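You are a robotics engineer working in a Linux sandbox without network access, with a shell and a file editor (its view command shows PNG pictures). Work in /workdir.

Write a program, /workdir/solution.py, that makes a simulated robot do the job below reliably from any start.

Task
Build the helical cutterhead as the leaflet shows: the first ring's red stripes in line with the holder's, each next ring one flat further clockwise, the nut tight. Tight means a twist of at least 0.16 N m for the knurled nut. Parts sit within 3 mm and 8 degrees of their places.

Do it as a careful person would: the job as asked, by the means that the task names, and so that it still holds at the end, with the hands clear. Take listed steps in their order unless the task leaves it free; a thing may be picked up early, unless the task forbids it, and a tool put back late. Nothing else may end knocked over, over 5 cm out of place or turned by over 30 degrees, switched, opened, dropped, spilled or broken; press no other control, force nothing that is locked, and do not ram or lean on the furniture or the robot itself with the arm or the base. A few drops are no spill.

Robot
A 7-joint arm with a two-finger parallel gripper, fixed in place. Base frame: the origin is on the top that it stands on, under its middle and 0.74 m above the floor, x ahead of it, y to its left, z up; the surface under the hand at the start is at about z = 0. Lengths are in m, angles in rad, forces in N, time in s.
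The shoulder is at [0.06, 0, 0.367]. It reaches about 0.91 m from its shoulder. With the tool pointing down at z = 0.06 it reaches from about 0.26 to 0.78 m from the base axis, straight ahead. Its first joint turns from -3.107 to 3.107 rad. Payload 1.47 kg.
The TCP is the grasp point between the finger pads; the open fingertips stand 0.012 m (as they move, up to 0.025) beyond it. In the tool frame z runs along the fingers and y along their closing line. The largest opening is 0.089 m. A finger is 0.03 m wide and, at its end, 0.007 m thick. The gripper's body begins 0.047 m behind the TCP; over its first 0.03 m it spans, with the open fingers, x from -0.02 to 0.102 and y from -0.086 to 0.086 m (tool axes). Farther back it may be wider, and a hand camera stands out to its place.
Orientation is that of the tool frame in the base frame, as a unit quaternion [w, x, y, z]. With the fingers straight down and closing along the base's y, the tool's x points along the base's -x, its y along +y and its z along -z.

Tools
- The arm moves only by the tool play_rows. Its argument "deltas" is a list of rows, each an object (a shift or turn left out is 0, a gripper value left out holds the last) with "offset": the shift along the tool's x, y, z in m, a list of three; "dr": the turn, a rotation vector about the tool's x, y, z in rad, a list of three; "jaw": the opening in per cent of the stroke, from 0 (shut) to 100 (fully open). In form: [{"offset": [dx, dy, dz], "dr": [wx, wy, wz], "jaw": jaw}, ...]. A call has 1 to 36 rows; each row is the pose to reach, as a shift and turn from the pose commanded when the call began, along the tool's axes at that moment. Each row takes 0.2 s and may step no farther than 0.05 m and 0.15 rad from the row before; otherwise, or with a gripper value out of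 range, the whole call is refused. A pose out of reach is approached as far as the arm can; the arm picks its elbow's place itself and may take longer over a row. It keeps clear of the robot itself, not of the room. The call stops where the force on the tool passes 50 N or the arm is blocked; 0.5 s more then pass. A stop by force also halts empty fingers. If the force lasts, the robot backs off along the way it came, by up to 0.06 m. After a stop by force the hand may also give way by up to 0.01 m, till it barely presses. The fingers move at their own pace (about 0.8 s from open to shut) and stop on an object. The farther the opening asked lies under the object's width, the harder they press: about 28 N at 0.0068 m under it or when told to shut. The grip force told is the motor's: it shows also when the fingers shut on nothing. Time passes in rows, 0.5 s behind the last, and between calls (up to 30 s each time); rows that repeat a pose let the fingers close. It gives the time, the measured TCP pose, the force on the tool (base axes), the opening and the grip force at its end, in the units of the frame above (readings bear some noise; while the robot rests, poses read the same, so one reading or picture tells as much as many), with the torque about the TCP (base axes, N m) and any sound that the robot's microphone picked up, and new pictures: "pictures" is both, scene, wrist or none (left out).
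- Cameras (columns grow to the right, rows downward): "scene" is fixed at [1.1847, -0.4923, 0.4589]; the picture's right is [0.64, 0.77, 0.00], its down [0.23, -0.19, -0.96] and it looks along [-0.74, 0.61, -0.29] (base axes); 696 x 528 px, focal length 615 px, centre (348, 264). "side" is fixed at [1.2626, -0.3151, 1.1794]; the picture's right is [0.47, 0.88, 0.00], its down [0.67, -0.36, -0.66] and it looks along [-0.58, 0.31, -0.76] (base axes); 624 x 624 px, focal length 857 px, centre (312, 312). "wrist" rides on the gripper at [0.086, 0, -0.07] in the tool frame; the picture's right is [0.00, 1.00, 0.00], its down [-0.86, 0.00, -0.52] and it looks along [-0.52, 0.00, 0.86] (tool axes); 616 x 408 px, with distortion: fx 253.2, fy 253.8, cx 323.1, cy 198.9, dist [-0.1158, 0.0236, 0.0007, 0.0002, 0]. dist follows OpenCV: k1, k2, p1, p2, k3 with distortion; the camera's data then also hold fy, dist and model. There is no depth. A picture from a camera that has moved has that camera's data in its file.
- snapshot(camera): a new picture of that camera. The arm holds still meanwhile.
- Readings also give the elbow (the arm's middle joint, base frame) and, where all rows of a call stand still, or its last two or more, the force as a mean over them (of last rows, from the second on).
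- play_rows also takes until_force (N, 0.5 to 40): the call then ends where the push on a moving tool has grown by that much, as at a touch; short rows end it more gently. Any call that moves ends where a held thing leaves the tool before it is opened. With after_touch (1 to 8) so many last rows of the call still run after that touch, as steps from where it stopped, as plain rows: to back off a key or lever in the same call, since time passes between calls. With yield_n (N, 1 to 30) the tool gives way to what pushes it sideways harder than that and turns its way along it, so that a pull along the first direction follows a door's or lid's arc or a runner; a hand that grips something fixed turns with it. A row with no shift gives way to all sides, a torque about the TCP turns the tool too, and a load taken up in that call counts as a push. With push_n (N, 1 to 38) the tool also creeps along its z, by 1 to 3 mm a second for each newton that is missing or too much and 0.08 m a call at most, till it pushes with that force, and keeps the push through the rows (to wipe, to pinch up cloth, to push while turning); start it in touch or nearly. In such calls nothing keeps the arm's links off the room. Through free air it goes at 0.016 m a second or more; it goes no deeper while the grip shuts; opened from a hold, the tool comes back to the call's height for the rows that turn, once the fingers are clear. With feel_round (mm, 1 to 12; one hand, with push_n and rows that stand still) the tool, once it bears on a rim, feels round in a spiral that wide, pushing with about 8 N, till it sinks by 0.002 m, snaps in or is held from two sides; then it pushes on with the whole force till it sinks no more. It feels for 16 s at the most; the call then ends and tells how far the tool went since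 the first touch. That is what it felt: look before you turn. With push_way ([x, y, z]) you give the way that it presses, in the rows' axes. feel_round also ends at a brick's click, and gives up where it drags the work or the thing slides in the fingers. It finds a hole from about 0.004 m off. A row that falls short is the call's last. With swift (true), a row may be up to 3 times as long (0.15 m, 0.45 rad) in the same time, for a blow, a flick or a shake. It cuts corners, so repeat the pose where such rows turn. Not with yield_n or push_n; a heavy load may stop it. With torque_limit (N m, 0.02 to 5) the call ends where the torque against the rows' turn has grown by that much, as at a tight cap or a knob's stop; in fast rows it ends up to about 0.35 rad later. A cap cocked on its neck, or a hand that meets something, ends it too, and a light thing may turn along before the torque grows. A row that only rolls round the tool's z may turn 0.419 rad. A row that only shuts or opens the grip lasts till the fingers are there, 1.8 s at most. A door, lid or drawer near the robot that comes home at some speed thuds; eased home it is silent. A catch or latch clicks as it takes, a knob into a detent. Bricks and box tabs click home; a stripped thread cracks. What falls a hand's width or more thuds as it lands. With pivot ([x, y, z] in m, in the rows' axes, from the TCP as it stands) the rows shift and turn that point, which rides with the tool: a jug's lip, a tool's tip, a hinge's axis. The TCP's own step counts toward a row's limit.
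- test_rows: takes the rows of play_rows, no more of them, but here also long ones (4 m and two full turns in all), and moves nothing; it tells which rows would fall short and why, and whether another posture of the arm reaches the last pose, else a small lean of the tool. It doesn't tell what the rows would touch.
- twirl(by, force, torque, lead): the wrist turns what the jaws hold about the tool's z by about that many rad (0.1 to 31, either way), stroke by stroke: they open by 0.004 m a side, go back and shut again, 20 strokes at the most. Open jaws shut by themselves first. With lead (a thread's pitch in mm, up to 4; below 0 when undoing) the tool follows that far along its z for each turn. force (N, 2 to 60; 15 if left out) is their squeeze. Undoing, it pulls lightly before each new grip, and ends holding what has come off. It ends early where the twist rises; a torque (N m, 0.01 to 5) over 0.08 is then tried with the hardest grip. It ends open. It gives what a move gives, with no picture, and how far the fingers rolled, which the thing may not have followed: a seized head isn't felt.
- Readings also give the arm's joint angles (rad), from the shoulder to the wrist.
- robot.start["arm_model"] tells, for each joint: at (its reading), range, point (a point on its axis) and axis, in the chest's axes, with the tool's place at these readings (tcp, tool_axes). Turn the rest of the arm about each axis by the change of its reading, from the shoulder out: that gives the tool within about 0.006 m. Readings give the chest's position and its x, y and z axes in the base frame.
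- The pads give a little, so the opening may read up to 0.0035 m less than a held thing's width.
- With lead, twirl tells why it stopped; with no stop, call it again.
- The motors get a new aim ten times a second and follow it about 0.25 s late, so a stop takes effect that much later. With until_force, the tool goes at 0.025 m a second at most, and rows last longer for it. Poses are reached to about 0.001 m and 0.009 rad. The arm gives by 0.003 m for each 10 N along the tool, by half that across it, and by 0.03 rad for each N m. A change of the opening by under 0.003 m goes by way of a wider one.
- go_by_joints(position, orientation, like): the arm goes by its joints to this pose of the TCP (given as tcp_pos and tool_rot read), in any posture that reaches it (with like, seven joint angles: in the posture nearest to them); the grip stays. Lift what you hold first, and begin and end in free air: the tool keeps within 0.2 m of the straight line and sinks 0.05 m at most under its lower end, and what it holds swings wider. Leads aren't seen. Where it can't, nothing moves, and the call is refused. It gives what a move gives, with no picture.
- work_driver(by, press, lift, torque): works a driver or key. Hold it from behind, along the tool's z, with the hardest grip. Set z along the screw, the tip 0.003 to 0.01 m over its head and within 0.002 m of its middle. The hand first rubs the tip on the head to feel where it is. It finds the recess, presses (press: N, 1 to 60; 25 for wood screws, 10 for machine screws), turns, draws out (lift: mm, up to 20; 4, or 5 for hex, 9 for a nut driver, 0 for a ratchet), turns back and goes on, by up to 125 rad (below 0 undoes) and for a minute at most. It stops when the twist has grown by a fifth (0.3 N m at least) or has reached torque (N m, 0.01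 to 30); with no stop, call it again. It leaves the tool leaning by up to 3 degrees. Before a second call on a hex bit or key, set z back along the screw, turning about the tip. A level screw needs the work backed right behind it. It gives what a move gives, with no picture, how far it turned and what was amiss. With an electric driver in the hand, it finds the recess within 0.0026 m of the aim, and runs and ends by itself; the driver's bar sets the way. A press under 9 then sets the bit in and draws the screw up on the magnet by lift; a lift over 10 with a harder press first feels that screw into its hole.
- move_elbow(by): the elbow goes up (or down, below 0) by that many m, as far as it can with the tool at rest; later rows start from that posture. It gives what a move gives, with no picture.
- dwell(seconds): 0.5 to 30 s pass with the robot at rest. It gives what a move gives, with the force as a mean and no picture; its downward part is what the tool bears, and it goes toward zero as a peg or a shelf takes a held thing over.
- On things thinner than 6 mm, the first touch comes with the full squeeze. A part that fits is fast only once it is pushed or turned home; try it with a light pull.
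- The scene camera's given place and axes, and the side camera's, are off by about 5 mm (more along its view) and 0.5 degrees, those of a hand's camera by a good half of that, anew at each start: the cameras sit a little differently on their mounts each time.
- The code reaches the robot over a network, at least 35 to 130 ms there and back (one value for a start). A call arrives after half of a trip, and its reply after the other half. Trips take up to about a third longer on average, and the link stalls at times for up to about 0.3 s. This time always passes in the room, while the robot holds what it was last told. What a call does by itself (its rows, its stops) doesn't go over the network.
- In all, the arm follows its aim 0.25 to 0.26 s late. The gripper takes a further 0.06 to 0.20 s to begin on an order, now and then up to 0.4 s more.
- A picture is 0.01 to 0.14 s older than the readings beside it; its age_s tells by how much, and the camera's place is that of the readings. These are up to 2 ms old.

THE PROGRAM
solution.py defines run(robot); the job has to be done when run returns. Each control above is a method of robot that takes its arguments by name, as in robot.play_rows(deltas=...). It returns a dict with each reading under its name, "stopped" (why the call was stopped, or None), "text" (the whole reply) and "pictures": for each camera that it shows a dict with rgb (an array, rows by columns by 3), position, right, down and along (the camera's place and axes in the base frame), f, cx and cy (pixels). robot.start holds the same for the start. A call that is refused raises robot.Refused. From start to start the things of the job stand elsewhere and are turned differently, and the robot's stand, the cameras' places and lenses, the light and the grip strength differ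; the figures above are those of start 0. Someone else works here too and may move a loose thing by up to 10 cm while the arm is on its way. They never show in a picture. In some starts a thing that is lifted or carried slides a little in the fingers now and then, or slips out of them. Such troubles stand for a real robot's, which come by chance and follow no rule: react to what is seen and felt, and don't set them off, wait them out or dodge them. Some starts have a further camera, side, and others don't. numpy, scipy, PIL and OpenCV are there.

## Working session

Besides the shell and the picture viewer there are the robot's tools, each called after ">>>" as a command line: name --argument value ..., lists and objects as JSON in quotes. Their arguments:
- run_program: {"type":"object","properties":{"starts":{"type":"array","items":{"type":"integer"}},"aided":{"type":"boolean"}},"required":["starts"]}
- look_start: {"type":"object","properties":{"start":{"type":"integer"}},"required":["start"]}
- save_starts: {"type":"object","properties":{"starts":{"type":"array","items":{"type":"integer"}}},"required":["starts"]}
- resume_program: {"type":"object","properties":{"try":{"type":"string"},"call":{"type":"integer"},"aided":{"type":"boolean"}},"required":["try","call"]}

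Start 0 reads:
time_s: 0.0
tcp_pos: [0.2903, 0.1359, 0.483]
tool_rot: [0.0, 0.0, 1.0, 0.0]
force: [0.7, -0.5, -0.5]
torque: [-0.04, -0.02, -0.06]
grip_width: 0.0889
grasp_force: 0.0
joint angles: [0.956, -0.719, -0.251, 2.176, -0.166, 1.667, -2.393]
elbow: [-0.0211, -0.1356, 0.618]
chest position: [0.0, -0.0002, 0.3669]
chest axes: [[1.0, -0.0002, 0.0], [0.0002, 1.0, 0.0], [0.0, 0.0, 1.0]]
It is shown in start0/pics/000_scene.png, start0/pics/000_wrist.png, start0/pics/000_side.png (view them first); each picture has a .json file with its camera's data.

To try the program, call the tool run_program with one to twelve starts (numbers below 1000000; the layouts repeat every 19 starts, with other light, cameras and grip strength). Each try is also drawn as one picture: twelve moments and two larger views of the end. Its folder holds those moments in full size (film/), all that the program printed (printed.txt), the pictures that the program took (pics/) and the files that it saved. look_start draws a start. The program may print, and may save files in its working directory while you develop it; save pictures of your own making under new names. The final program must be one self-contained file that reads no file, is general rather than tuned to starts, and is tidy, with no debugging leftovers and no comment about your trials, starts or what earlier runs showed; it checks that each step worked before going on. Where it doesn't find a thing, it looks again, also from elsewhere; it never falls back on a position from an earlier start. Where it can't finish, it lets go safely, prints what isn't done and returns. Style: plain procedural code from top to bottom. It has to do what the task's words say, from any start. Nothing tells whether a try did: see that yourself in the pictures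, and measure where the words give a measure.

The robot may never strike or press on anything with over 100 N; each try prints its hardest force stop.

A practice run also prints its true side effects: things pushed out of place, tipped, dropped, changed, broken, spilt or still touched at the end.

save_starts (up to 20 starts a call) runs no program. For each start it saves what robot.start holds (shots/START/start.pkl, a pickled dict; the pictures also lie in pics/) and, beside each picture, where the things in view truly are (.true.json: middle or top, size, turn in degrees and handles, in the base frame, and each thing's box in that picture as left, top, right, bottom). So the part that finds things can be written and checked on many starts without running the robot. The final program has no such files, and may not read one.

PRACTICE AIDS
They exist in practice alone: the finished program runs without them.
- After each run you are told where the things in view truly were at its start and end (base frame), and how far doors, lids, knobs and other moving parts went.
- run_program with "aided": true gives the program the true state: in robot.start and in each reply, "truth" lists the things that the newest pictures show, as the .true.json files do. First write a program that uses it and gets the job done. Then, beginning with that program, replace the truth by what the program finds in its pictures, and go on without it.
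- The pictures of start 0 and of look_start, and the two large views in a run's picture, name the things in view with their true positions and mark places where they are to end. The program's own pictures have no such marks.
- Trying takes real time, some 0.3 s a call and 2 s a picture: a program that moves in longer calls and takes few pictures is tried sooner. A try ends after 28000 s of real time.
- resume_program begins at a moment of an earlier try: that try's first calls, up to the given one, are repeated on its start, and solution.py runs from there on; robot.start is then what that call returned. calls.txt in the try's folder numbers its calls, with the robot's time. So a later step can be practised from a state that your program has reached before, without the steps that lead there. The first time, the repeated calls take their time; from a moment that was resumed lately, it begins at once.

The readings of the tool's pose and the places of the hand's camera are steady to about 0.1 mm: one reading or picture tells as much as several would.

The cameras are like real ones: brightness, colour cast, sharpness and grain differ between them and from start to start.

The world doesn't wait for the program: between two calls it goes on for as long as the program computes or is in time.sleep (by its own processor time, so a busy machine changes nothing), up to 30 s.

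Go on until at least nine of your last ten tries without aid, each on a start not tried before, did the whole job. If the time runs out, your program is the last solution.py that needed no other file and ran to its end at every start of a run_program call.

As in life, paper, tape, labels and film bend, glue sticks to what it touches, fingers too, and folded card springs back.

```bash
cd /workdir; ls -laR . | head -50; cat start0/pics/*.json; nproc; free -g; python3 -c "import cv2, scipy, numpy; print(cv2.__version__, scipy.__version__, numpy.__version__)"
```

```text
.:
total 16
drwxr-xr-x  4 agent agent 4096 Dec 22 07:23 .
drwxr-xr-x 22 root  root  4096 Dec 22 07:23 ..
drwxr-xr-x  2 agent agent 4096 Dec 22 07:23 pics
drwxr-xr-x  3 agent agent 4096 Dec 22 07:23 start0

./pics:
total 8
drwxr-xr-x 2 agent agent 4096 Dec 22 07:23 .
drwxr-xr-x 4 agent agent 4096 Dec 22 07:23 ..

./start0:
total 12
drwxr-xr-x 3 agent agent 4096 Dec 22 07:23 .
drwxr-xr-x 4 agent agent 4096 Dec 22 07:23 ..
drwxr-xr-x 2 agent agent 4096 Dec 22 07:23 pics

./start0/pics:
total 1324
drwxr-xr-x 2 agent agent   4096 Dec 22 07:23 .
drwxr-xr-x 3 agent agent   4096 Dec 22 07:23 ..
-rw-r--r-- 1 agent agent    196 Jan  1  1970 000_scene.json
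-rw-r--r-- 1 agent agent 477324 Jan  1  1970 000_scene.png
-rw-r--r-- 1 agent agent    197 Jan  1  1970 000_side.json
-rw-r--r-- 1 agent agent 504755 Jan  1  1970 000_side.png
-rw-r--r-- 1 agent agent    270 Jan  1  1970 000_wrist.json
-rw-r--r-- 1 agent agent 344799 Jan  1  1970 000_wrist.png
{"position": [1.1847, -0.4923, 0.4589], "right": [0.637, 0.7709, 0.0], "down": [0.225, -0.1859, -0.9564], "along": [-0.7373, 0.6092, -0.2919], "f": 614.7, "cx": 348.0, "cy": 264.0, "age_s": 0.044}{"position": [1.2626, -0.3151, 1.1794], "right": [0.4727, 0.8812, 0.0], "down": [0.6654, -0.357, -0.6556], "along": [-0.5777, 0.3099, -0.7551], "f": 857.2, "cx": 312.0, "cy": 312.0, "age_s": 0.023}{"position": [0.2044, 0.1351, 0.5534], "right": [0.0002, 1.0, 0.0002], "down": [0.8556, -0.0004, 0.5176], "along": [0.5176, 0.0, -0.8556], "f": 253.2, "cx": 323.1, "cy": 198.9, "fy": 253.8, "dist": [-0.1158, 0.0236, 0.0007, 0.0002, 0], "model": "radial", "age_s": 0.043}2
               total        used        free      shared  buff/cache   available
Mem:               3           0           3           0           0           3
Swap:              0           0           0
4.12.0 1.16.1 2.3.5
```

View /workdir/start0/pics/000_scene.png

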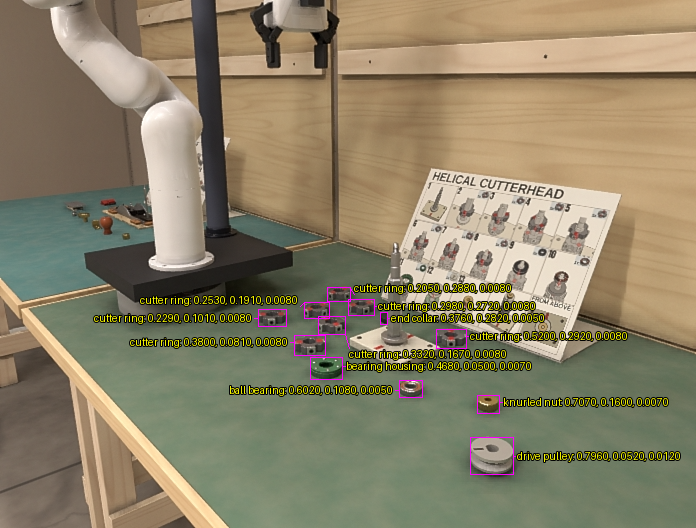

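View /workdir/start0/pics/000_wrist.png

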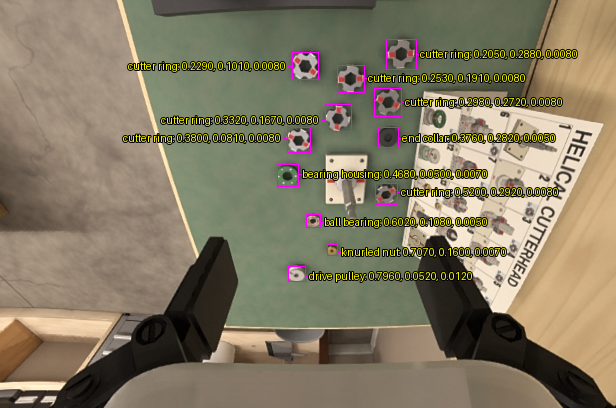

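View /workdir/start0/pics/000_side.png

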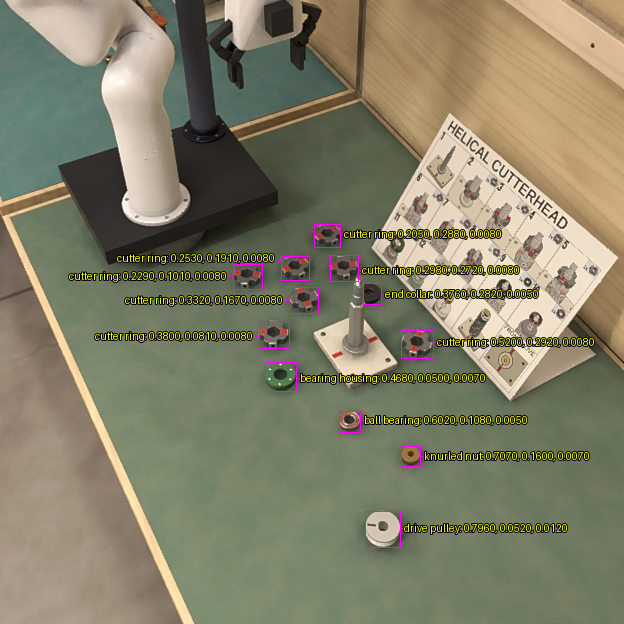

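>>> save_starts --starts '[0,1,2,3,4,5,6,7,8,9,10,11,12,13,14,15,16,17,18]'

```text
shots/0: start.pkl, pics/000_scene.true.json, pics/000_wrist.true.json, pics/000_side.true.json
shots/1: start.pkl, pics/000_scene.true.json, pics/000_wrist.true.json, pics/000_side.true.json
shots/2: start.pkl, pics/000_scene.true.json, pics/000_wrist.true.json, pics/000_side.true.json
shots/3: start.pkl, pics/000_scene.true.json, pics/000_wrist.true.json, pics/000_side.true.json
shots/4: start.pkl, pics/000_scene.true.json, pics/000_wrist.true.json, pics/000_side.true.json
shots/5: start.pkl, pics/000_scene.true.json, pics/000_wrist.true.json, pics/000_side.true.json
shots/6: start.pkl, pics/000_scene.true.json, pics/000_wrist.true.json, pics/000_side.true.json
shots/7: start.pkl, pics/000_scene.true.json, pics/000_wrist.true.json, pics/000_side.true.json
shots/8: start.pkl, pics/000_scene.true.json, pics/000_wrist.true.json, pics/000_side.true.json
shots/9: start.pkl, pics/000_scene.true.json, pics/000_wrist.true.json, pics/000_side.true.json
shots/10: start.pkl, pics/000_scene.true.json, pics/000_wrist.true.json, pics/000_side.true.json
shots/11: start.pkl, pics/000_scene.true.json, pics/000_wrist.true.json, pics/000_side.true.json
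shots/12: start.pkl, pics/000_scene.true.json, pics/000_wrist.true.json, pics/000_side.true.json
shots/13: start.pkl, pics/000_scene.true.json, pics/000_wrist.true.json, pics/000_side.true.json
shots/14: start.pkl, pics/000_scene.true.json, pics/000_wrist.true.json, pics/000_side.true.json
shots/15: start.pkl, pics/000_scene.true.json, pics/000_wrist.true.json, pics/000_side.true.json
shots/16: start.pkl, pics/000_scene.true.json, pics/000_wrist.true.json, pics/000_side.true.json
shots/17: start.pkl, pics/000_scene.true.json, pics/000_wrist.true.json, pics/000_side.true.json
shots/18: start.pkl, pics/000_scene.true.json, pics/000_wrist.true.json, pics/000_side.true.json
```

```bash
cd /workdir; ls -R shots/0; for c in scene wrist side; do echo; echo $c; cat shots/0/pics/000_$c.true.json; done; python3 -c "
import pickle
d=pickle.load(open('shots/0/start.pkl','rb'))
for k,v in d.items():
    if k=='pictures':
        for c,p in v.items(): print(c,{a:(b if a!='rgb' else b.shape) for a,b in p.items()})
    else: print(k,v)
"
```

```text
shots/0:
pics
start.pkl

shots/0/pics:
000_scene.json
000_scene.png
000_scene.true.json
000_side.json
000_side.png
000_side.true.json
000_wrist.json
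000_wrist.png
000_wrist.true.json

scene
{"time_s": 0.0, "things": [{"name": "cutter ring", "centre": [0.38, 0.081, 0.008], "size": [0.052, 0.052, 0.015], "yaw": -29.0, "tilt": 0, "foot_top_z": [0.0, 0.015], "box": [294, 335, 325, 355]}, {"name": "cutter ring", "centre": [0.332, 0.167, 0.008], "size": [0.052, 0.052, 0.015], "yaw": -96.0, "tilt": 0, "foot_top_z": [0.0, 0.015], "box": [318, 316, 345, 334]}, {"name": "cutter ring", "centre": [0.229, 0.101, 0.008], "size": [0.052, 0.052, 0.015], "yaw": 144.0, "tilt": 0, "foot_top_z": [0.0, 0.015], "box": [258, 309, 286, 326]}, {"name": "cutter ring", "centre": [0.52, 0.292, 0.008], "size": [0.052, 0.052, 0.015], "yaw": -138.0, "tilt": 0, "foot_top_z": [0.0, 0.015], "box": [436, 329, 466, 348]}, {"name": "cutter ring", "centre": [0.253, 0.191, 0.008], "size": [0.052, 0.052, 0.015], "yaw": 3.0, "tilt": 0, "foot_top_z": [0.0, 0.015], "box": [304, 302, 329, 318]}, {"name": "cutter ring", "centre": [0.205, 0.288, 0.008], "size": [0.052, 0.052, 0.015], "yaw": 5.0, "tilt": 0, "foot_top_z": [0.0, 0.015], "box": [327, 287, 350, 301]}, {"name": "cutter ring", "centre": [0.298, 0.272, 0.008], "size": [0.052, 0.052, 0.015], "yaw": 162.0, "tilt": 0, "foot_top_z": [0.0, 0.015], "box": [348, 299, 374, 315]}, {"name": "end collar", "centre": [0.376, 0.282, 0.005], "size": [0.043, 0.043, 0.01], "yaw": -32.0, "tilt": 0, "foot_top_z": [0.0, 0.01], "box": [380, 312, 387, 324]}, {"name": "ball bearing", "centre": [0.602, 0.108, 0.005], "size": [0.034, 0.034, 0.01], "yaw": 82.0, "tilt": 0, "foot_top_z": [0.0, 0.01], "box": [399, 380, 422, 397]}, {"name": "bearing housing", "centre": [0.468, 0.05, 0.007], "size": [0.052, 0.052, 0.014], "yaw": -29.0, "tilt": 0, "foot_top_z": [0.0, 0.014], "box": [310, 357, 342, 379]}, {"name": "drive pulley", "centre":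 [0.796, 0.052, 0.012], "size": [0.049, 0.049, 0.024], "yaw": -35.0, "tilt": 0, "foot_top_z": [0.0, 0.024], "box": [470, 437, 513, 474]}, {"name": "knurled nut", "centre": [0.707, 0.16, 0.007], "size": [0.029, 0.029, 0.013], "yaw": 96.0, "tilt": 0, "foot_top_z": [0.0, 0.013], "box": [477, 395, 499, 413]}]}
wrist
{"time_s": 0.0, "things": [{"name": "cutter ring", "centre": [0.38, 0.081, 0.008], "size": [0.052, 0.052, 0.015], "yaw": -29.0, "tilt": 0, "foot_top_z": [0.0, 0.015], "box": [287, 127, 310, 152]}, {"name": "cutter ring", "centre": [0.332, 0.167, 0.008], "size": [0.052, 0.052, 0.015], "yaw": -96.0, "tilt": 0, "foot_top_z": [0.0, 0.015], "box": [325, 104, 351, 131]}, {"name": "cutter ring", "centre": [0.229, 0.101, 0.008], "size": [0.052, 0.052, 0.015], "yaw": 144.0, "tilt": 0, "foot_top_z": [0.0, 0.015], "box": [292, 52, 318, 79]}, {"name": "cutter ring", "centre": [0.52, 0.292, 0.008], "size": [0.052, 0.052, 0.015], "yaw": -138.0, "tilt": 0, "foot_top_z": [0.0, 0.015], "box": [375, 183, 397, 204]}, {"name": "cutter ring", "centre": [0.253, 0.191, 0.008], "size": [0.052, 0.052, 0.015], "yaw": 3.0, "tilt": 0, "foot_top_z": [0.0, 0.015], "box": [337, 65, 364, 92]}, {"name": "cutter ring", "centre": [0.205, 0.288, 0.008], "size": [0.052, 0.052, 0.015], "yaw": 5.0, "tilt": 0, "foot_top_z": [0.0, 0.015], "box": [386, 39, 416, 69]}, {"name": "cutter ring", "centre": [0.298, 0.272, 0.008], "size": [0.052, 0.052, 0.015], "yaw": 162.0, "tilt": 0, "foot_top_z": [0.0, 0.015], "box": [374, 88, 401, 116]}, {"name": "end collar", "centre": [0.376, 0.282, 0.005], "size": [0.043, 0.043, 0.01], "yaw": -32.0, "tilt": 0, "foot_top_z": [0.0, 0.01], "box": [378, 127, 398, 147]}, {"name": "ball bearing", "centre": [0.602, 0.108, 0.005], "size": [0.034, 0.034, 0.01], "yaw": 82.0, "tilt":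 0, "foot_top_z": [0.0, 0.01], "box": [306, 214, 320, 227]}, {"name": "bearing housing", "centre": [0.468, 0.05, 0.007], "size": [0.052, 0.052, 0.014], "yaw": -29.0, "tilt": 0, "foot_top_z": [0.0, 0.014], "box": [277, 164, 298, 186]}, {"name": "drive pulley", "centre": [0.796, 0.052, 0.012], "size": [0.049, 0.049, 0.024], "yaw": -35.0, "tilt": 0, "foot_top_z": [0.0, 0.024], "box": [288, 266, 305, 281]}, {"name": "knurled nut", "centre": [0.707, 0.16, 0.007], "size": [0.029, 0.029, 0.013], "yaw": 96.0, "tilt": 0, "foot_top_z": [0.0, 0.013], "box": [327, 244, 337, 255]}]}
side
{"time_s": 0.0, "things": [{"name": "cutter ring", "centre": [0.38, 0.081, 0.008], "size": [0.052, 0.052, 0.015], "yaw": -29.0, "tilt": 0, "foot_top_z": [0.0, 0.015], "box": [259, 321, 289, 348]}, {"name": "cutter ring", "centre": [0.332, 0.167, 0.008], "size": [0.052, 0.052, 0.015], "yaw": -96.0, "tilt": 0, "foot_top_z": [0.0, 0.015], "box": [289, 287, 318, 313]}, {"name": "cutter ring", "centre": [0.229, 0.101, 0.008], "size": [0.052, 0.052, 0.015], "yaw": 144.0, "tilt": 0, "foot_top_z": [0.0, 0.015], "box": [233, 264, 262, 289]}, {"name": "cutter ring", "centre": [0.52, 0.292, 0.008], "size": [0.052, 0.052, 0.015], "yaw": -138.0, "tilt": 0, "foot_top_z": [0.0, 0.015], "box": [401, 330, 433, 358]}, {"name": "cutter ring", "centre": [0.253, 0.191, 0.008], "size": [0.052, 0.052, 0.015], "yaw": 3.0, "tilt": 0, "foot_top_z": [0.0, 0.015], "box": [281, 256, 309, 280]}, {"name": "cutter ring", "centre": [0.205, 0.288, 0.008], "size": [0.052, 0.052, 0.015], "yaw": 5.0, "tilt": 0, "foot_top_z": [0.0, 0.015], "box": [314, 224, 340, 247]}, {"name": "cutter ring", "centre": [0.298, 0.272, 0.008], "size": [0.052, 0.052, 0.015], "yaw": 162.0, "tilt": 0, "foot_top_z": [0.0, 0.015], "box": [330, 255, 358, 281]},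 {"name": "end collar", "centre": [0.376, 0.282, 0.005], "size": [0.043, 0.043, 0.01], "yaw": -32.0, "tilt": 0, "foot_top_z": [0.0, 0.01], "box": [363, 283, 381, 304]}, {"name": "ball bearing", "centre": [0.602, 0.108, 0.005], "size": [0.034, 0.034, 0.01], "yaw": 82.0, "tilt": 0, "foot_top_z": [0.0, 0.01], "box": [339, 411, 360, 432]}, {"name": "bearing housing", "centre": [0.468, 0.05, 0.007], "size": [0.052, 0.052, 0.014], "yaw": -29.0, "tilt": 0, "foot_top_z": [0.0, 0.014], "box": [265, 362, 296, 391]}, {"name": "drive pulley", "centre": [0.796, 0.052, 0.012], "size": [0.049, 0.049, 0.024], "yaw": -35.0, "tilt": 0, "foot_top_z": [0.0, 0.024], "box": [365, 511, 400, 547]}, {"name": "knurled nut", "centre": [0.707, 0.16, 0.007], "size": [0.029, 0.029, 0.013], "yaw": 96.0, "tilt": 0, "foot_top_z": [0.0, 0.013], "box": [401, 446, 420, 466]}]}stopped None
text time_s: 0.0
tcp_pos: [0.2903, 0.1359, 0.483]
tool_rot: [0.0, 0.0, 1.0, 0.0]
force: [0.7, -0.5, -0.5]
torque: [-0.04, -0.02, -0.06]
grip_width: 0.0889
grasp_force: 0.0
joint angles: [0.956, -0.719, -0.251, 2.176, -0.166, 1.667, -2.393]
elbow: [-0.0211, -0.1356, 0.618]
chest position: [0.0, -0.0002, 0.3669]
chest axes: [[1.0, -0.0002, 0.0], [0.0002, 1.0, 0.0], [0.0, 0.0, 1.0]]
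time_s 0.0
tcp_pos [0.2903, 0.1359, 0.483]
tool_rot [0.0, 0.0, 1.0, 0.0]
force [0.7, -0.5, -0.5]
torque [-0.04, -0.02, -0.06]
grip_width 0.0889
grasp_force 0.0
joint angles [0.956, -0.719, -0.251, 2.176, -0.166, 1.667, -2.393]
elbow [-0.0211, -0.1356, 0.618]
chest position [0.0, -0.0002, 0.3669]
chest axes [[1.0, -0.0002, 0.0], [0.0002, 1.0, 0.0], [0.0, 0.0, 1.0]]
scene {'position': array([ 1.1847, -0.4923,  0.4589]), 'right': array([0.637 , 0.7709, 0.    ]), 'down': array([ 0.225 , -0.1859, -0.9564]), 'along': array([-0.7373,  0.6092, -0.2919]), 'f': 614.7, 'cx': 348.0, 'cy': 264.0, 'age_s': 0.044, 'rgb': (528, 696, 3)}
wrist {'position': array([0.2044, 0.1351, 0.5534]), 'right': array([2.e-04, 1.e+00, 2.e-04]), 'down': array([ 8.556e-01, -4.000e-04,  5.176e-01]), 'along': array([ 0.5176,  0.    , -0.8556]), 'f': 253.2, 'cx': 323.1, 'cy': 198.9, 'fy': 253.8, 'dist': array([-0.1158,  0.0236,  0.0007,  0.0002,  0.    ]), 'model': 'radial', 'age_s': 0.043, 'rgb': (408, 616, 3)}
side {'position': array([ 1.2626, -0.3151,  1.1794]), 'right': array([0.4727, 0.8812, 0.    ]), 'down': array([ 0.6654, -0.357 , -0.6556]), 'along': array([-0.5777,  0.3099, -0.7551]), 'f': 857.2, 'cx': 312.0, 'cy': 312.0, 'age_s': 0.023, 'rgb': (624, 624, 3)}
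arm_model {'at': [0.95592, -0.71838, -0.25115, 2.1766, -0.16511, 1.66609, -2.39232], 'range': [[-3.05433, 3.05433], [-2.02458, 2.05949], [-3.05433, 3.05433], [-0.05236, 3.15905], [-3.05433, 3.05433], [-1.65806, 3.10669], [-3.05433, 3.05433]], 'point': [[0.06, 0.0, 0.0], [0.06, 0.0, 0.0], [-0.0512, -0.1575, 0.2206], [-0.0185, -0.1338, 0.2541], [0.2345, 0.0841, 0.3628], [0.2345, 0.0841, 0.3628], [0.2902, 0.1359, 0.2658]], 'axis': [[0.0, 0.0, 1.0], [-0.8168, 0.5769, 0.0], [-0.3797, -0.5376, 0.7529], [-0.6832, 0.7117, 0.1636], [0.7289, 0.6779, 0.0953], [-0.681, 0.7323, 0.0], [0.0, 0.0, -1.0]], 'slides': [False, False, False, False, False, False, False], 'tcp': [0.2902, 0.1359, 0.116], 'tool_axes': [[-1.0, 0.0002, 0.0], [0.0002, 1.0, 0.0], [0.0, 0.0, -1.0]]}
```

```bash
cd /workdir; mkdir -p dev view; cat > dev/mont.py <<'E'
import sys, cv2, numpy as np
def mont(imgs, cols, path, size=None):
    if size: imgs=[cv2.resize(i,size,interpolation=cv2.INTER_AREA) for i in imgs]
    h=max(i.shape[0] for i in imgs); w=max(i.shape[1] for i in imgs)
    rows=(len(imgs)+cols-1)//cols
    M=np.zeros((rows*h,cols*w,3),np.uint8)
    for k,i in enumerate(imgs):
        if i.ndim==2: i=np.dstack([i]*3)
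        M[k//cols*h:k//cols*h+i.shape[0],k%cols*w:k%cols*w+i.shape[1]]=i
    cv2.imwrite(path,M)
E
python3 - <<'E'
import sys; sys.path.insert(0,'dev')
from mont import *
import pickle,json
for c in ['scene','wrist']:
    ims=[]
    for s in range(19):
        i=cv2.imread(f'shots/{s}/pics/000_{c}.png'); cv2.putText(i,str(s),(10,30),0,1,(0,255,255),2); ims.append(i)
    mont(ims[:9],3,f'view/{c}_a.png'); mont(ims[9:],4,f'view/{c}_b.png')
for s in range(19):
    d=pickle.load(open(f'shots/{s}/start.pkl','rb'))
    print(s,d['tcp_pos'],d['tool_rot'],d['chest position'],{c:(p['rgb'].shape,p['f']) for c,p in d['pictures'].items()}, d['pictures']['wrist'].get('dist'))
    T={}
    for c in d['pictures']:
        for t in json.load(open(f'shots/{s}/pics/000_{c}.true.json'))['things']:
            T[(t['name'],tuple(t['centre']))]=t
    from collections import Counter
    print('   ',dict(Counter((t['name'],tuple(t['size'])) for t in T.values())))
E
```

```text
0 [0.2903, 0.1359, 0.483] [0.0, 0.0, 1.0, 0.0] [0.0, -0.0002, 0.3669] {'scene': ((528, 696, 3), 614.7), 'wrist': ((408, 616, 3), 253.2), 'side': ((624, 624, 3), 857.2)} [-0.1158  0.0236  0.0007  0.0002  0.    ]
    {('cutter ring', (0.052, 0.052, 0.015)): 7, ('end collar', (0.043, 0.043, 0.01)): 1, ('ball bearing', (0.034, 0.034, 0.01)): 1, ('bearing housing', (0.052, 0.052, 0.014)): 1, ('drive pulley', (0.049, 0.049, 0.024)): 1, ('knurled nut', (0.029, 0.029, 0.013)): 1}
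1 [0.4388, 0.1385, 0.4511] [0.0, 0.001, 1.0, 0.0] [-0.0001, 0.0, 0.367] {'scene': ((528, 696, 3), 665.2), 'wrist': ((408, 616, 3), 253.2), 'side': ((624, 624, 3), 765.9)} [-0.1158  0.0236  0.0007  0.0002  0.    ]
    {('cutter ring', (0.052, 0.052, 0.015)): 7, ('end collar', (0.043, 0.043, 0.01)): 1, ('ball bearing', (0.034, 0.034, 0.01)): 1, ('bearing housing', (0.052, 0.052, 0.014)): 1, ('drive pulley', (0.049, 0.049, 0.024)): 1, ('knurled nut', (0.029, 0.029, 0.013)): 1}
2 [0.3918, -0.0096, 0.3817] [0.0, 0.0, 1.0, 0.0] [0.0, -0.0, 0.367] {'scene': ((528, 696, 3), 725.3), 'wrist': ((408, 616, 3), 253.2), 'side': ((624, 624, 3), 857.2)} [-0.1158  0.0236  0.0007  0.0002  0.    ]
    {('cutter ring', (0.052, 0.052, 0.015)): 7, ('end collar', (0.043, 0.043, 0.01)): 1, ('ball bearing', (0.034, 0.034, 0.01)): 1, ('bearing housing', (0.052, 0.052, 0.014)): 1, ('drive pulley', (0.049, 0.049, 0.024)): 1, ('knurled nut', (0.029, 0.029, 0.013)): 1}
3 [0.1537, -0.5111, 0.4633] [0.0, 0.0, 1.0, 0.0] [-0.0, -0.0001, 0.3671] {'scene': ((528, 696, 3), 651.5), 'wrist': ((408, 616, 3), 253.2), 'side': ((624, 624, 3), 857.2)} [-0.1158  0.0236  0.0007  0.0002  0.    ]
    {('cutter ring', (0.052, 0.052, 0.015)): 7, ('end collar', (0.043, 0.043, 0.01)): 1, ('ball bearing', (0.034, 0.034, 0.01)): 1, ('bearing housing', (0.052, 0.052, 0.014)): 1, ('drive pulley', (0.049, 0.049, 0.024)): 1, ('knurled nut', (0.029, 0.029, 0.013)): 1}
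4 [0.4703, 0.2529, 0.4093] [0.0, 0.0, 1.0, 0.0] [-0.0001, -0.0001, 0.3668] {'scene': ((528, 696, 3), 636.1), 'wrist': ((408, 616, 3), 253.2), 'side': ((624, 624, 3), 696.0)} [-0.1158  0.0236  0.0007  0.0002  0.    ]
    {('cutter ring', (0.052, 0.052, 0.015)): 7, ('end collar', (0.043, 0.043, 0.01)): 1, ('ball bearing', (0.034, 0.034, 0.01)): 1, ('bearing housing', (0.052, 0.052, 0.014)): 1, ('drive pulley', (0.049, 0.049, 0.024)): 1, ('knurled nut', (0.029, 0.029, 0.013)): 1, ('leaflet', (0.42, 0.193, 0.265)): 1}
5 [0.3927, 0.0579, 0.4172] [0.0, 0.0, 1.0, 0.0] [-0.0002, 0.0, 0.367] {'scene': ((528, 696, 3), 569.0), 'wrist': ((408, 616, 3), 253.2), 'side': ((624, 624, 3), 857.2)} [-0.1158  0.0236  0.0007  0.0002  0.    ]
    {('cutter ring', (0.052, 0.052, 0.015)): 7, ('end collar', (0.043, 0.043, 0.01)): 1, ('ball bearing', (0.034, 0.034, 0.01)): 1, ('bearing housing', (0.052, 0.052, 0.014)): 1, ('drive pulley', (0.049, 0.049, 0.024)): 1, ('knurled nut', (0.029, 0.029, 0.013)): 1}
6 [0.4058, -0.0721, 0.4103] [0.0, 0.0, 1.0, -0.001] [0.0002, -0.0, 0.3672] {'scene': ((528, 696, 3), 630.4), 'wrist': ((408, 616, 3), 253.2), 'side': ((624, 624, 3), 857.2)} [-0.1158  0.0236  0.0007  0.0002  0.    ]
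    {('cutter ring', (0.052, 0.052, 0.015)): 7, ('end collar', (0.043, 0.043, 0.01)): 1, ('ball bearing', (0.034, 0.034, 0.01)): 1, ('bearing housing', (0.052, 0.052, 0.014)): 1, ('drive pulley', (0.049, 0.049, 0.024)): 1, ('knurled nut', (0.029, 0.029, 0.013)): 1}
7 [0.3939, 0.2611, 0.4087] [0.0, 0.0, 1.0, 0.0] [-0.0001, -0.0001, 0.3671] {'scene': ((528, 696, 3), 576.8), 'wrist': ((408, 616, 3), 253.2), 'side': ((624, 624, 3), 857.2)} [-0.1158  0.0236  0.0007  0.0002  0.    ]
    {('cutter ring', (0.052, 0.052, 0.015)): 7, ('end collar', (0.043, 0.043, 0.01)): 1, ('ball bearing', (0.034, 0.034, 0.01)): 1, ('bearing housing', (0.052, 0.052, 0.014)): 1, ('drive pulley', (0.049, 0.049, 0.024)): 1, ('knurled nut', (0.029, 0.029, 0.013)): 1, ('leaflet', (0.42, 0.193, 0.265)): 1}
8 [0.3549, 0.2969, 0.4387] [0.0, 0.0, 1.0, 0.0] [-0.0001, -0.0001, 0.367] {'scene': ((528, 696, 3), 725.3), 'wrist': ((408, 616, 3), 253.2), 'side': ((624, 624, 3), 775.7)} [-0.1158  0.0236  0.0007  0.0002  0.    ]
    {('cutter ring', (0.052, 0.052, 0.015)): 7, ('end collar', (0.043, 0.043, 0.01)): 1, ('ball bearing', (0.034, 0.034, 0.01)): 1, ('bearing housing', (0.052, 0.052, 0.014)): 1, ('drive pulley', (0.049, 0.049, 0.024)): 1, ('knurled nut', (0.029, 0.029, 0.013)): 1, ('leaflet', (0.42, 0.193, 0.265)): 1}
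9 [0.342, 0.4101, 0.4217] [0.0, 0.0, 1.0, 0.0] [-0.0003, -0.0001, 0.3669] {'scene': ((528, 696, 3), 725.3), 'wrist': ((408, 616, 3), 253.2), 'side': ((624, 624, 3), 793.1)} [-0.1158  0.0236  0.0007  0.0002  0.    ]
    {('cutter ring', (0.052, 0.052, 0.015)): 7, ('end collar', (0.043, 0.043, 0.01)): 1, ('ball bearing', (0.034, 0.034, 0.01)): 1, ('bearing housing', (0.052, 0.052, 0.014)): 1, ('drive pulley', (0.049, 0.049, 0.024)): 1, ('knurled nut', (0.029, 0.029, 0.013)): 1, ('leaflet', (0.42, 0.193, 0.265)): 1}
10 [0.3917, 0.0047, 0.4633] [0.0, 0.0, 1.0, 0.0] [0.0001, -0.0001, 0.3669] {'scene': ((528, 696, 3), 556.8), 'wrist': ((408, 616, 3), 253.2), 'side': ((624, 624, 3), 857.2)} [-0.1158  0.0236  0.0007  0.0002  0.    ]
    {('cutter ring', (0.052, 0.052, 0.015)): 7, ('end collar', (0.043, 0.043, 0.01)): 1, ('ball bearing', (0.034, 0.034, 0.01)): 1, ('bearing housing', (0.052, 0.052, 0.014)): 1, ('drive pulley', (0.049, 0.049, 0.024)): 1, ('knurled nut', (0.029, 0.029, 0.013)): 1}
11 [0.3025, 0.1056, 0.4821] [0.0, 0.0, 1.0, 0.0] [0.0, -0.0001, 0.3671] {'scene': ((528, 696, 3), 725.3), 'wrist': ((408, 616, 3), 253.2), 'side': ((624, 624, 3), 857.2)} [-0.1158  0.0236  0.0007  0.0002  0.    ]
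    {('cutter ring', (0.052, 0.052, 0.015)): 7, ('end collar', (0.043, 0.043, 0.01)): 1, ('ball bearing', (0.034, 0.034, 0.01)): 1, ('bearing housing', (0.052, 0.052, 0.014)): 1, ('drive pulley', (0.049, 0.049, 0.024)): 1, ('knurled nut', (0.029, 0.029, 0.013)): 1}
12 [0.4093, 0.2315, 0.3905] [0.0, 0.0, 1.0, 0.0] [-0.0001, 0.0001, 0.3672] {'scene': ((528, 696, 3), 725.3), 'wrist': ((408, 616, 3), 253.2), 'side': ((624, 624, 3), 857.2)} [-0.1158  0.0236  0.0007  0.0002  0.    ]
    {('cutter ring', (0.052, 0.052, 0.015)): 7, ('end collar', (0.043, 0.043, 0.01)): 1, ('ball bearing', (0.034, 0.034, 0.01)): 1, ('bearing housing', (0.052, 0.052, 0.014)): 1, ('drive pulley', (0.049, 0.049, 0.024)): 1, ('knurled nut', (0.029, 0.029, 0.013)): 1}
13 [0.0818, 0.4264, 0.3764] [0.0, 0.0, 1.0, 0.0] [-0.0, 0.0, 0.3671] {'scene': ((528, 696, 3), 681.1), 'wrist': ((408, 616, 3), 253.2), 'side': ((624, 624, 3), 857.2)} [-0.1158  0.0236  0.0007  0.0002  0.    ]
    {('cutter ring', (0.052, 0.052, 0.015)): 7, ('end collar', (0.043, 0.043, 0.01)): 1, ('ball bearing', (0.034, 0.034, 0.01)): 1, ('bearing housing', (0.052, 0.052, 0.014)): 1, ('drive pulley', (0.049, 0.049, 0.024)): 1, ('knurled nut', (0.029, 0.029, 0.013)): 1}
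14 [0.4693, 0.2553, 0.432] [0.0, 0.0, 1.0, 0.0] [0.0001, 0.0001, 0.3668] {'scene': ((528, 696, 3), 567.8), 'wrist': ((408, 616, 3), 253.2), 'side': ((624, 624, 3), 857.2)} [-0.1158  0.0236  0.0007  0.0002  0.    ]
    {('cutter ring', (0.052, 0.052, 0.015)): 7, ('end collar', (0.043, 0.043, 0.01)): 1, ('ball bearing', (0.034, 0.034, 0.01)): 1, ('bearing housing', (0.052, 0.052, 0.014)): 1, ('drive pulley', (0.049, 0.049, 0.024)): 1, ('knurled nut', (0.029, 0.029, 0.013)): 1}
15 [0.3916, -0.0113, 0.3799] [0.0, 0.0, 1.0, 0.0] [-0.0, 0.0, 0.3673] {'scene': ((528, 696, 3), 564.6), 'wrist': ((408, 616, 3), 253.2), 'side': ((624, 624, 3), 766.7)} [-0.1158  0.0236  0.0007  0.0002  0.    ]
    {('cutter ring', (0.052, 0.052, 0.015)): 7, ('end collar', (0.043, 0.043, 0.01)): 1, ('ball bearing', (0.034, 0.034, 0.01)): 1, ('bearing housing', (0.052, 0.052, 0.014)): 1, ('drive pulley', (0.049, 0.049, 0.024)): 1, ('knurled nut', (0.029, 0.029, 0.013)): 1}
16 [0.3383, 0.3304, 0.4489] [0.0, 0.0, 1.0, 0.0] [-0.0001, 0.0, 0.3669] {'scene': ((528, 696, 3), 589.1), 'wrist': ((408, 616, 3), 253.2), 'side': ((624, 624, 3), 857.2)} [-0.1158  0.0236  0.0007  0.0002  0.    ]
    {('cutter ring', (0.052, 0.052, 0.015)): 7, ('end collar', (0.043, 0.043, 0.01)): 1, ('ball bearing', (0.034, 0.034, 0.01)): 1, ('bearing housing', (0.052, 0.052, 0.014)): 1, ('drive pulley', (0.049, 0.049, 0.024)): 1, ('knurled nut', (0.029, 0.029, 0.013)): 1, ('leaflet', (0.42, 0.193, 0.265)): 1}
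17 [0.3435, 0.166, 0.4358] [0.0, 0.0, 1.0, 0.0] [0.0, -0.0001, 0.3669] {'scene': ((528, 696, 3), 572.9), 'wrist': ((408, 616, 3), 253.2), 'side': ((624, 624, 3), 857.2)} [-0.1158  0.0236  0.0007  0.0002  0.    ]
    {('cutter ring', (0.052, 0.052, 0.015)): 7, ('end collar', (0.043, 0.043, 0.01)): 1, ('ball bearing', (0.034, 0.034, 0.01)): 1, ('bearing housing', (0.052, 0.052, 0.014)): 1, ('drive pulley', (0.049, 0.049, 0.024)): 1, ('knurled nut', (0.029, 0.029, 0.013)): 1}
18 [0.3137, 0.4319, 0.4565] [0.0, 0.0, 1.0, 0.0] [0.0, -0.0001, 0.3672] {'scene': ((528, 696, 3), 574.0), 'wrist': ((408, 616, 3), 253.2), 'side': ((624, 624, 3), 857.2)} [-0.1158  0.0236  0.0007  0.0002  0.    ]
    {('cutter ring', (0.052, 0.052, 0.015)): 7, ('end collar', (0.043, 0.043, 0.01)): 1, ('ball bearing', (0.034, 0.034, 0.01)): 1, ('bearing housing', (0.052, 0.052, 0.014)): 1, ('drive pulley', (0.049, 0.049, 0.024)): 1, ('knurled nut', (0.029, 0.029, 0.013)): 1}
```

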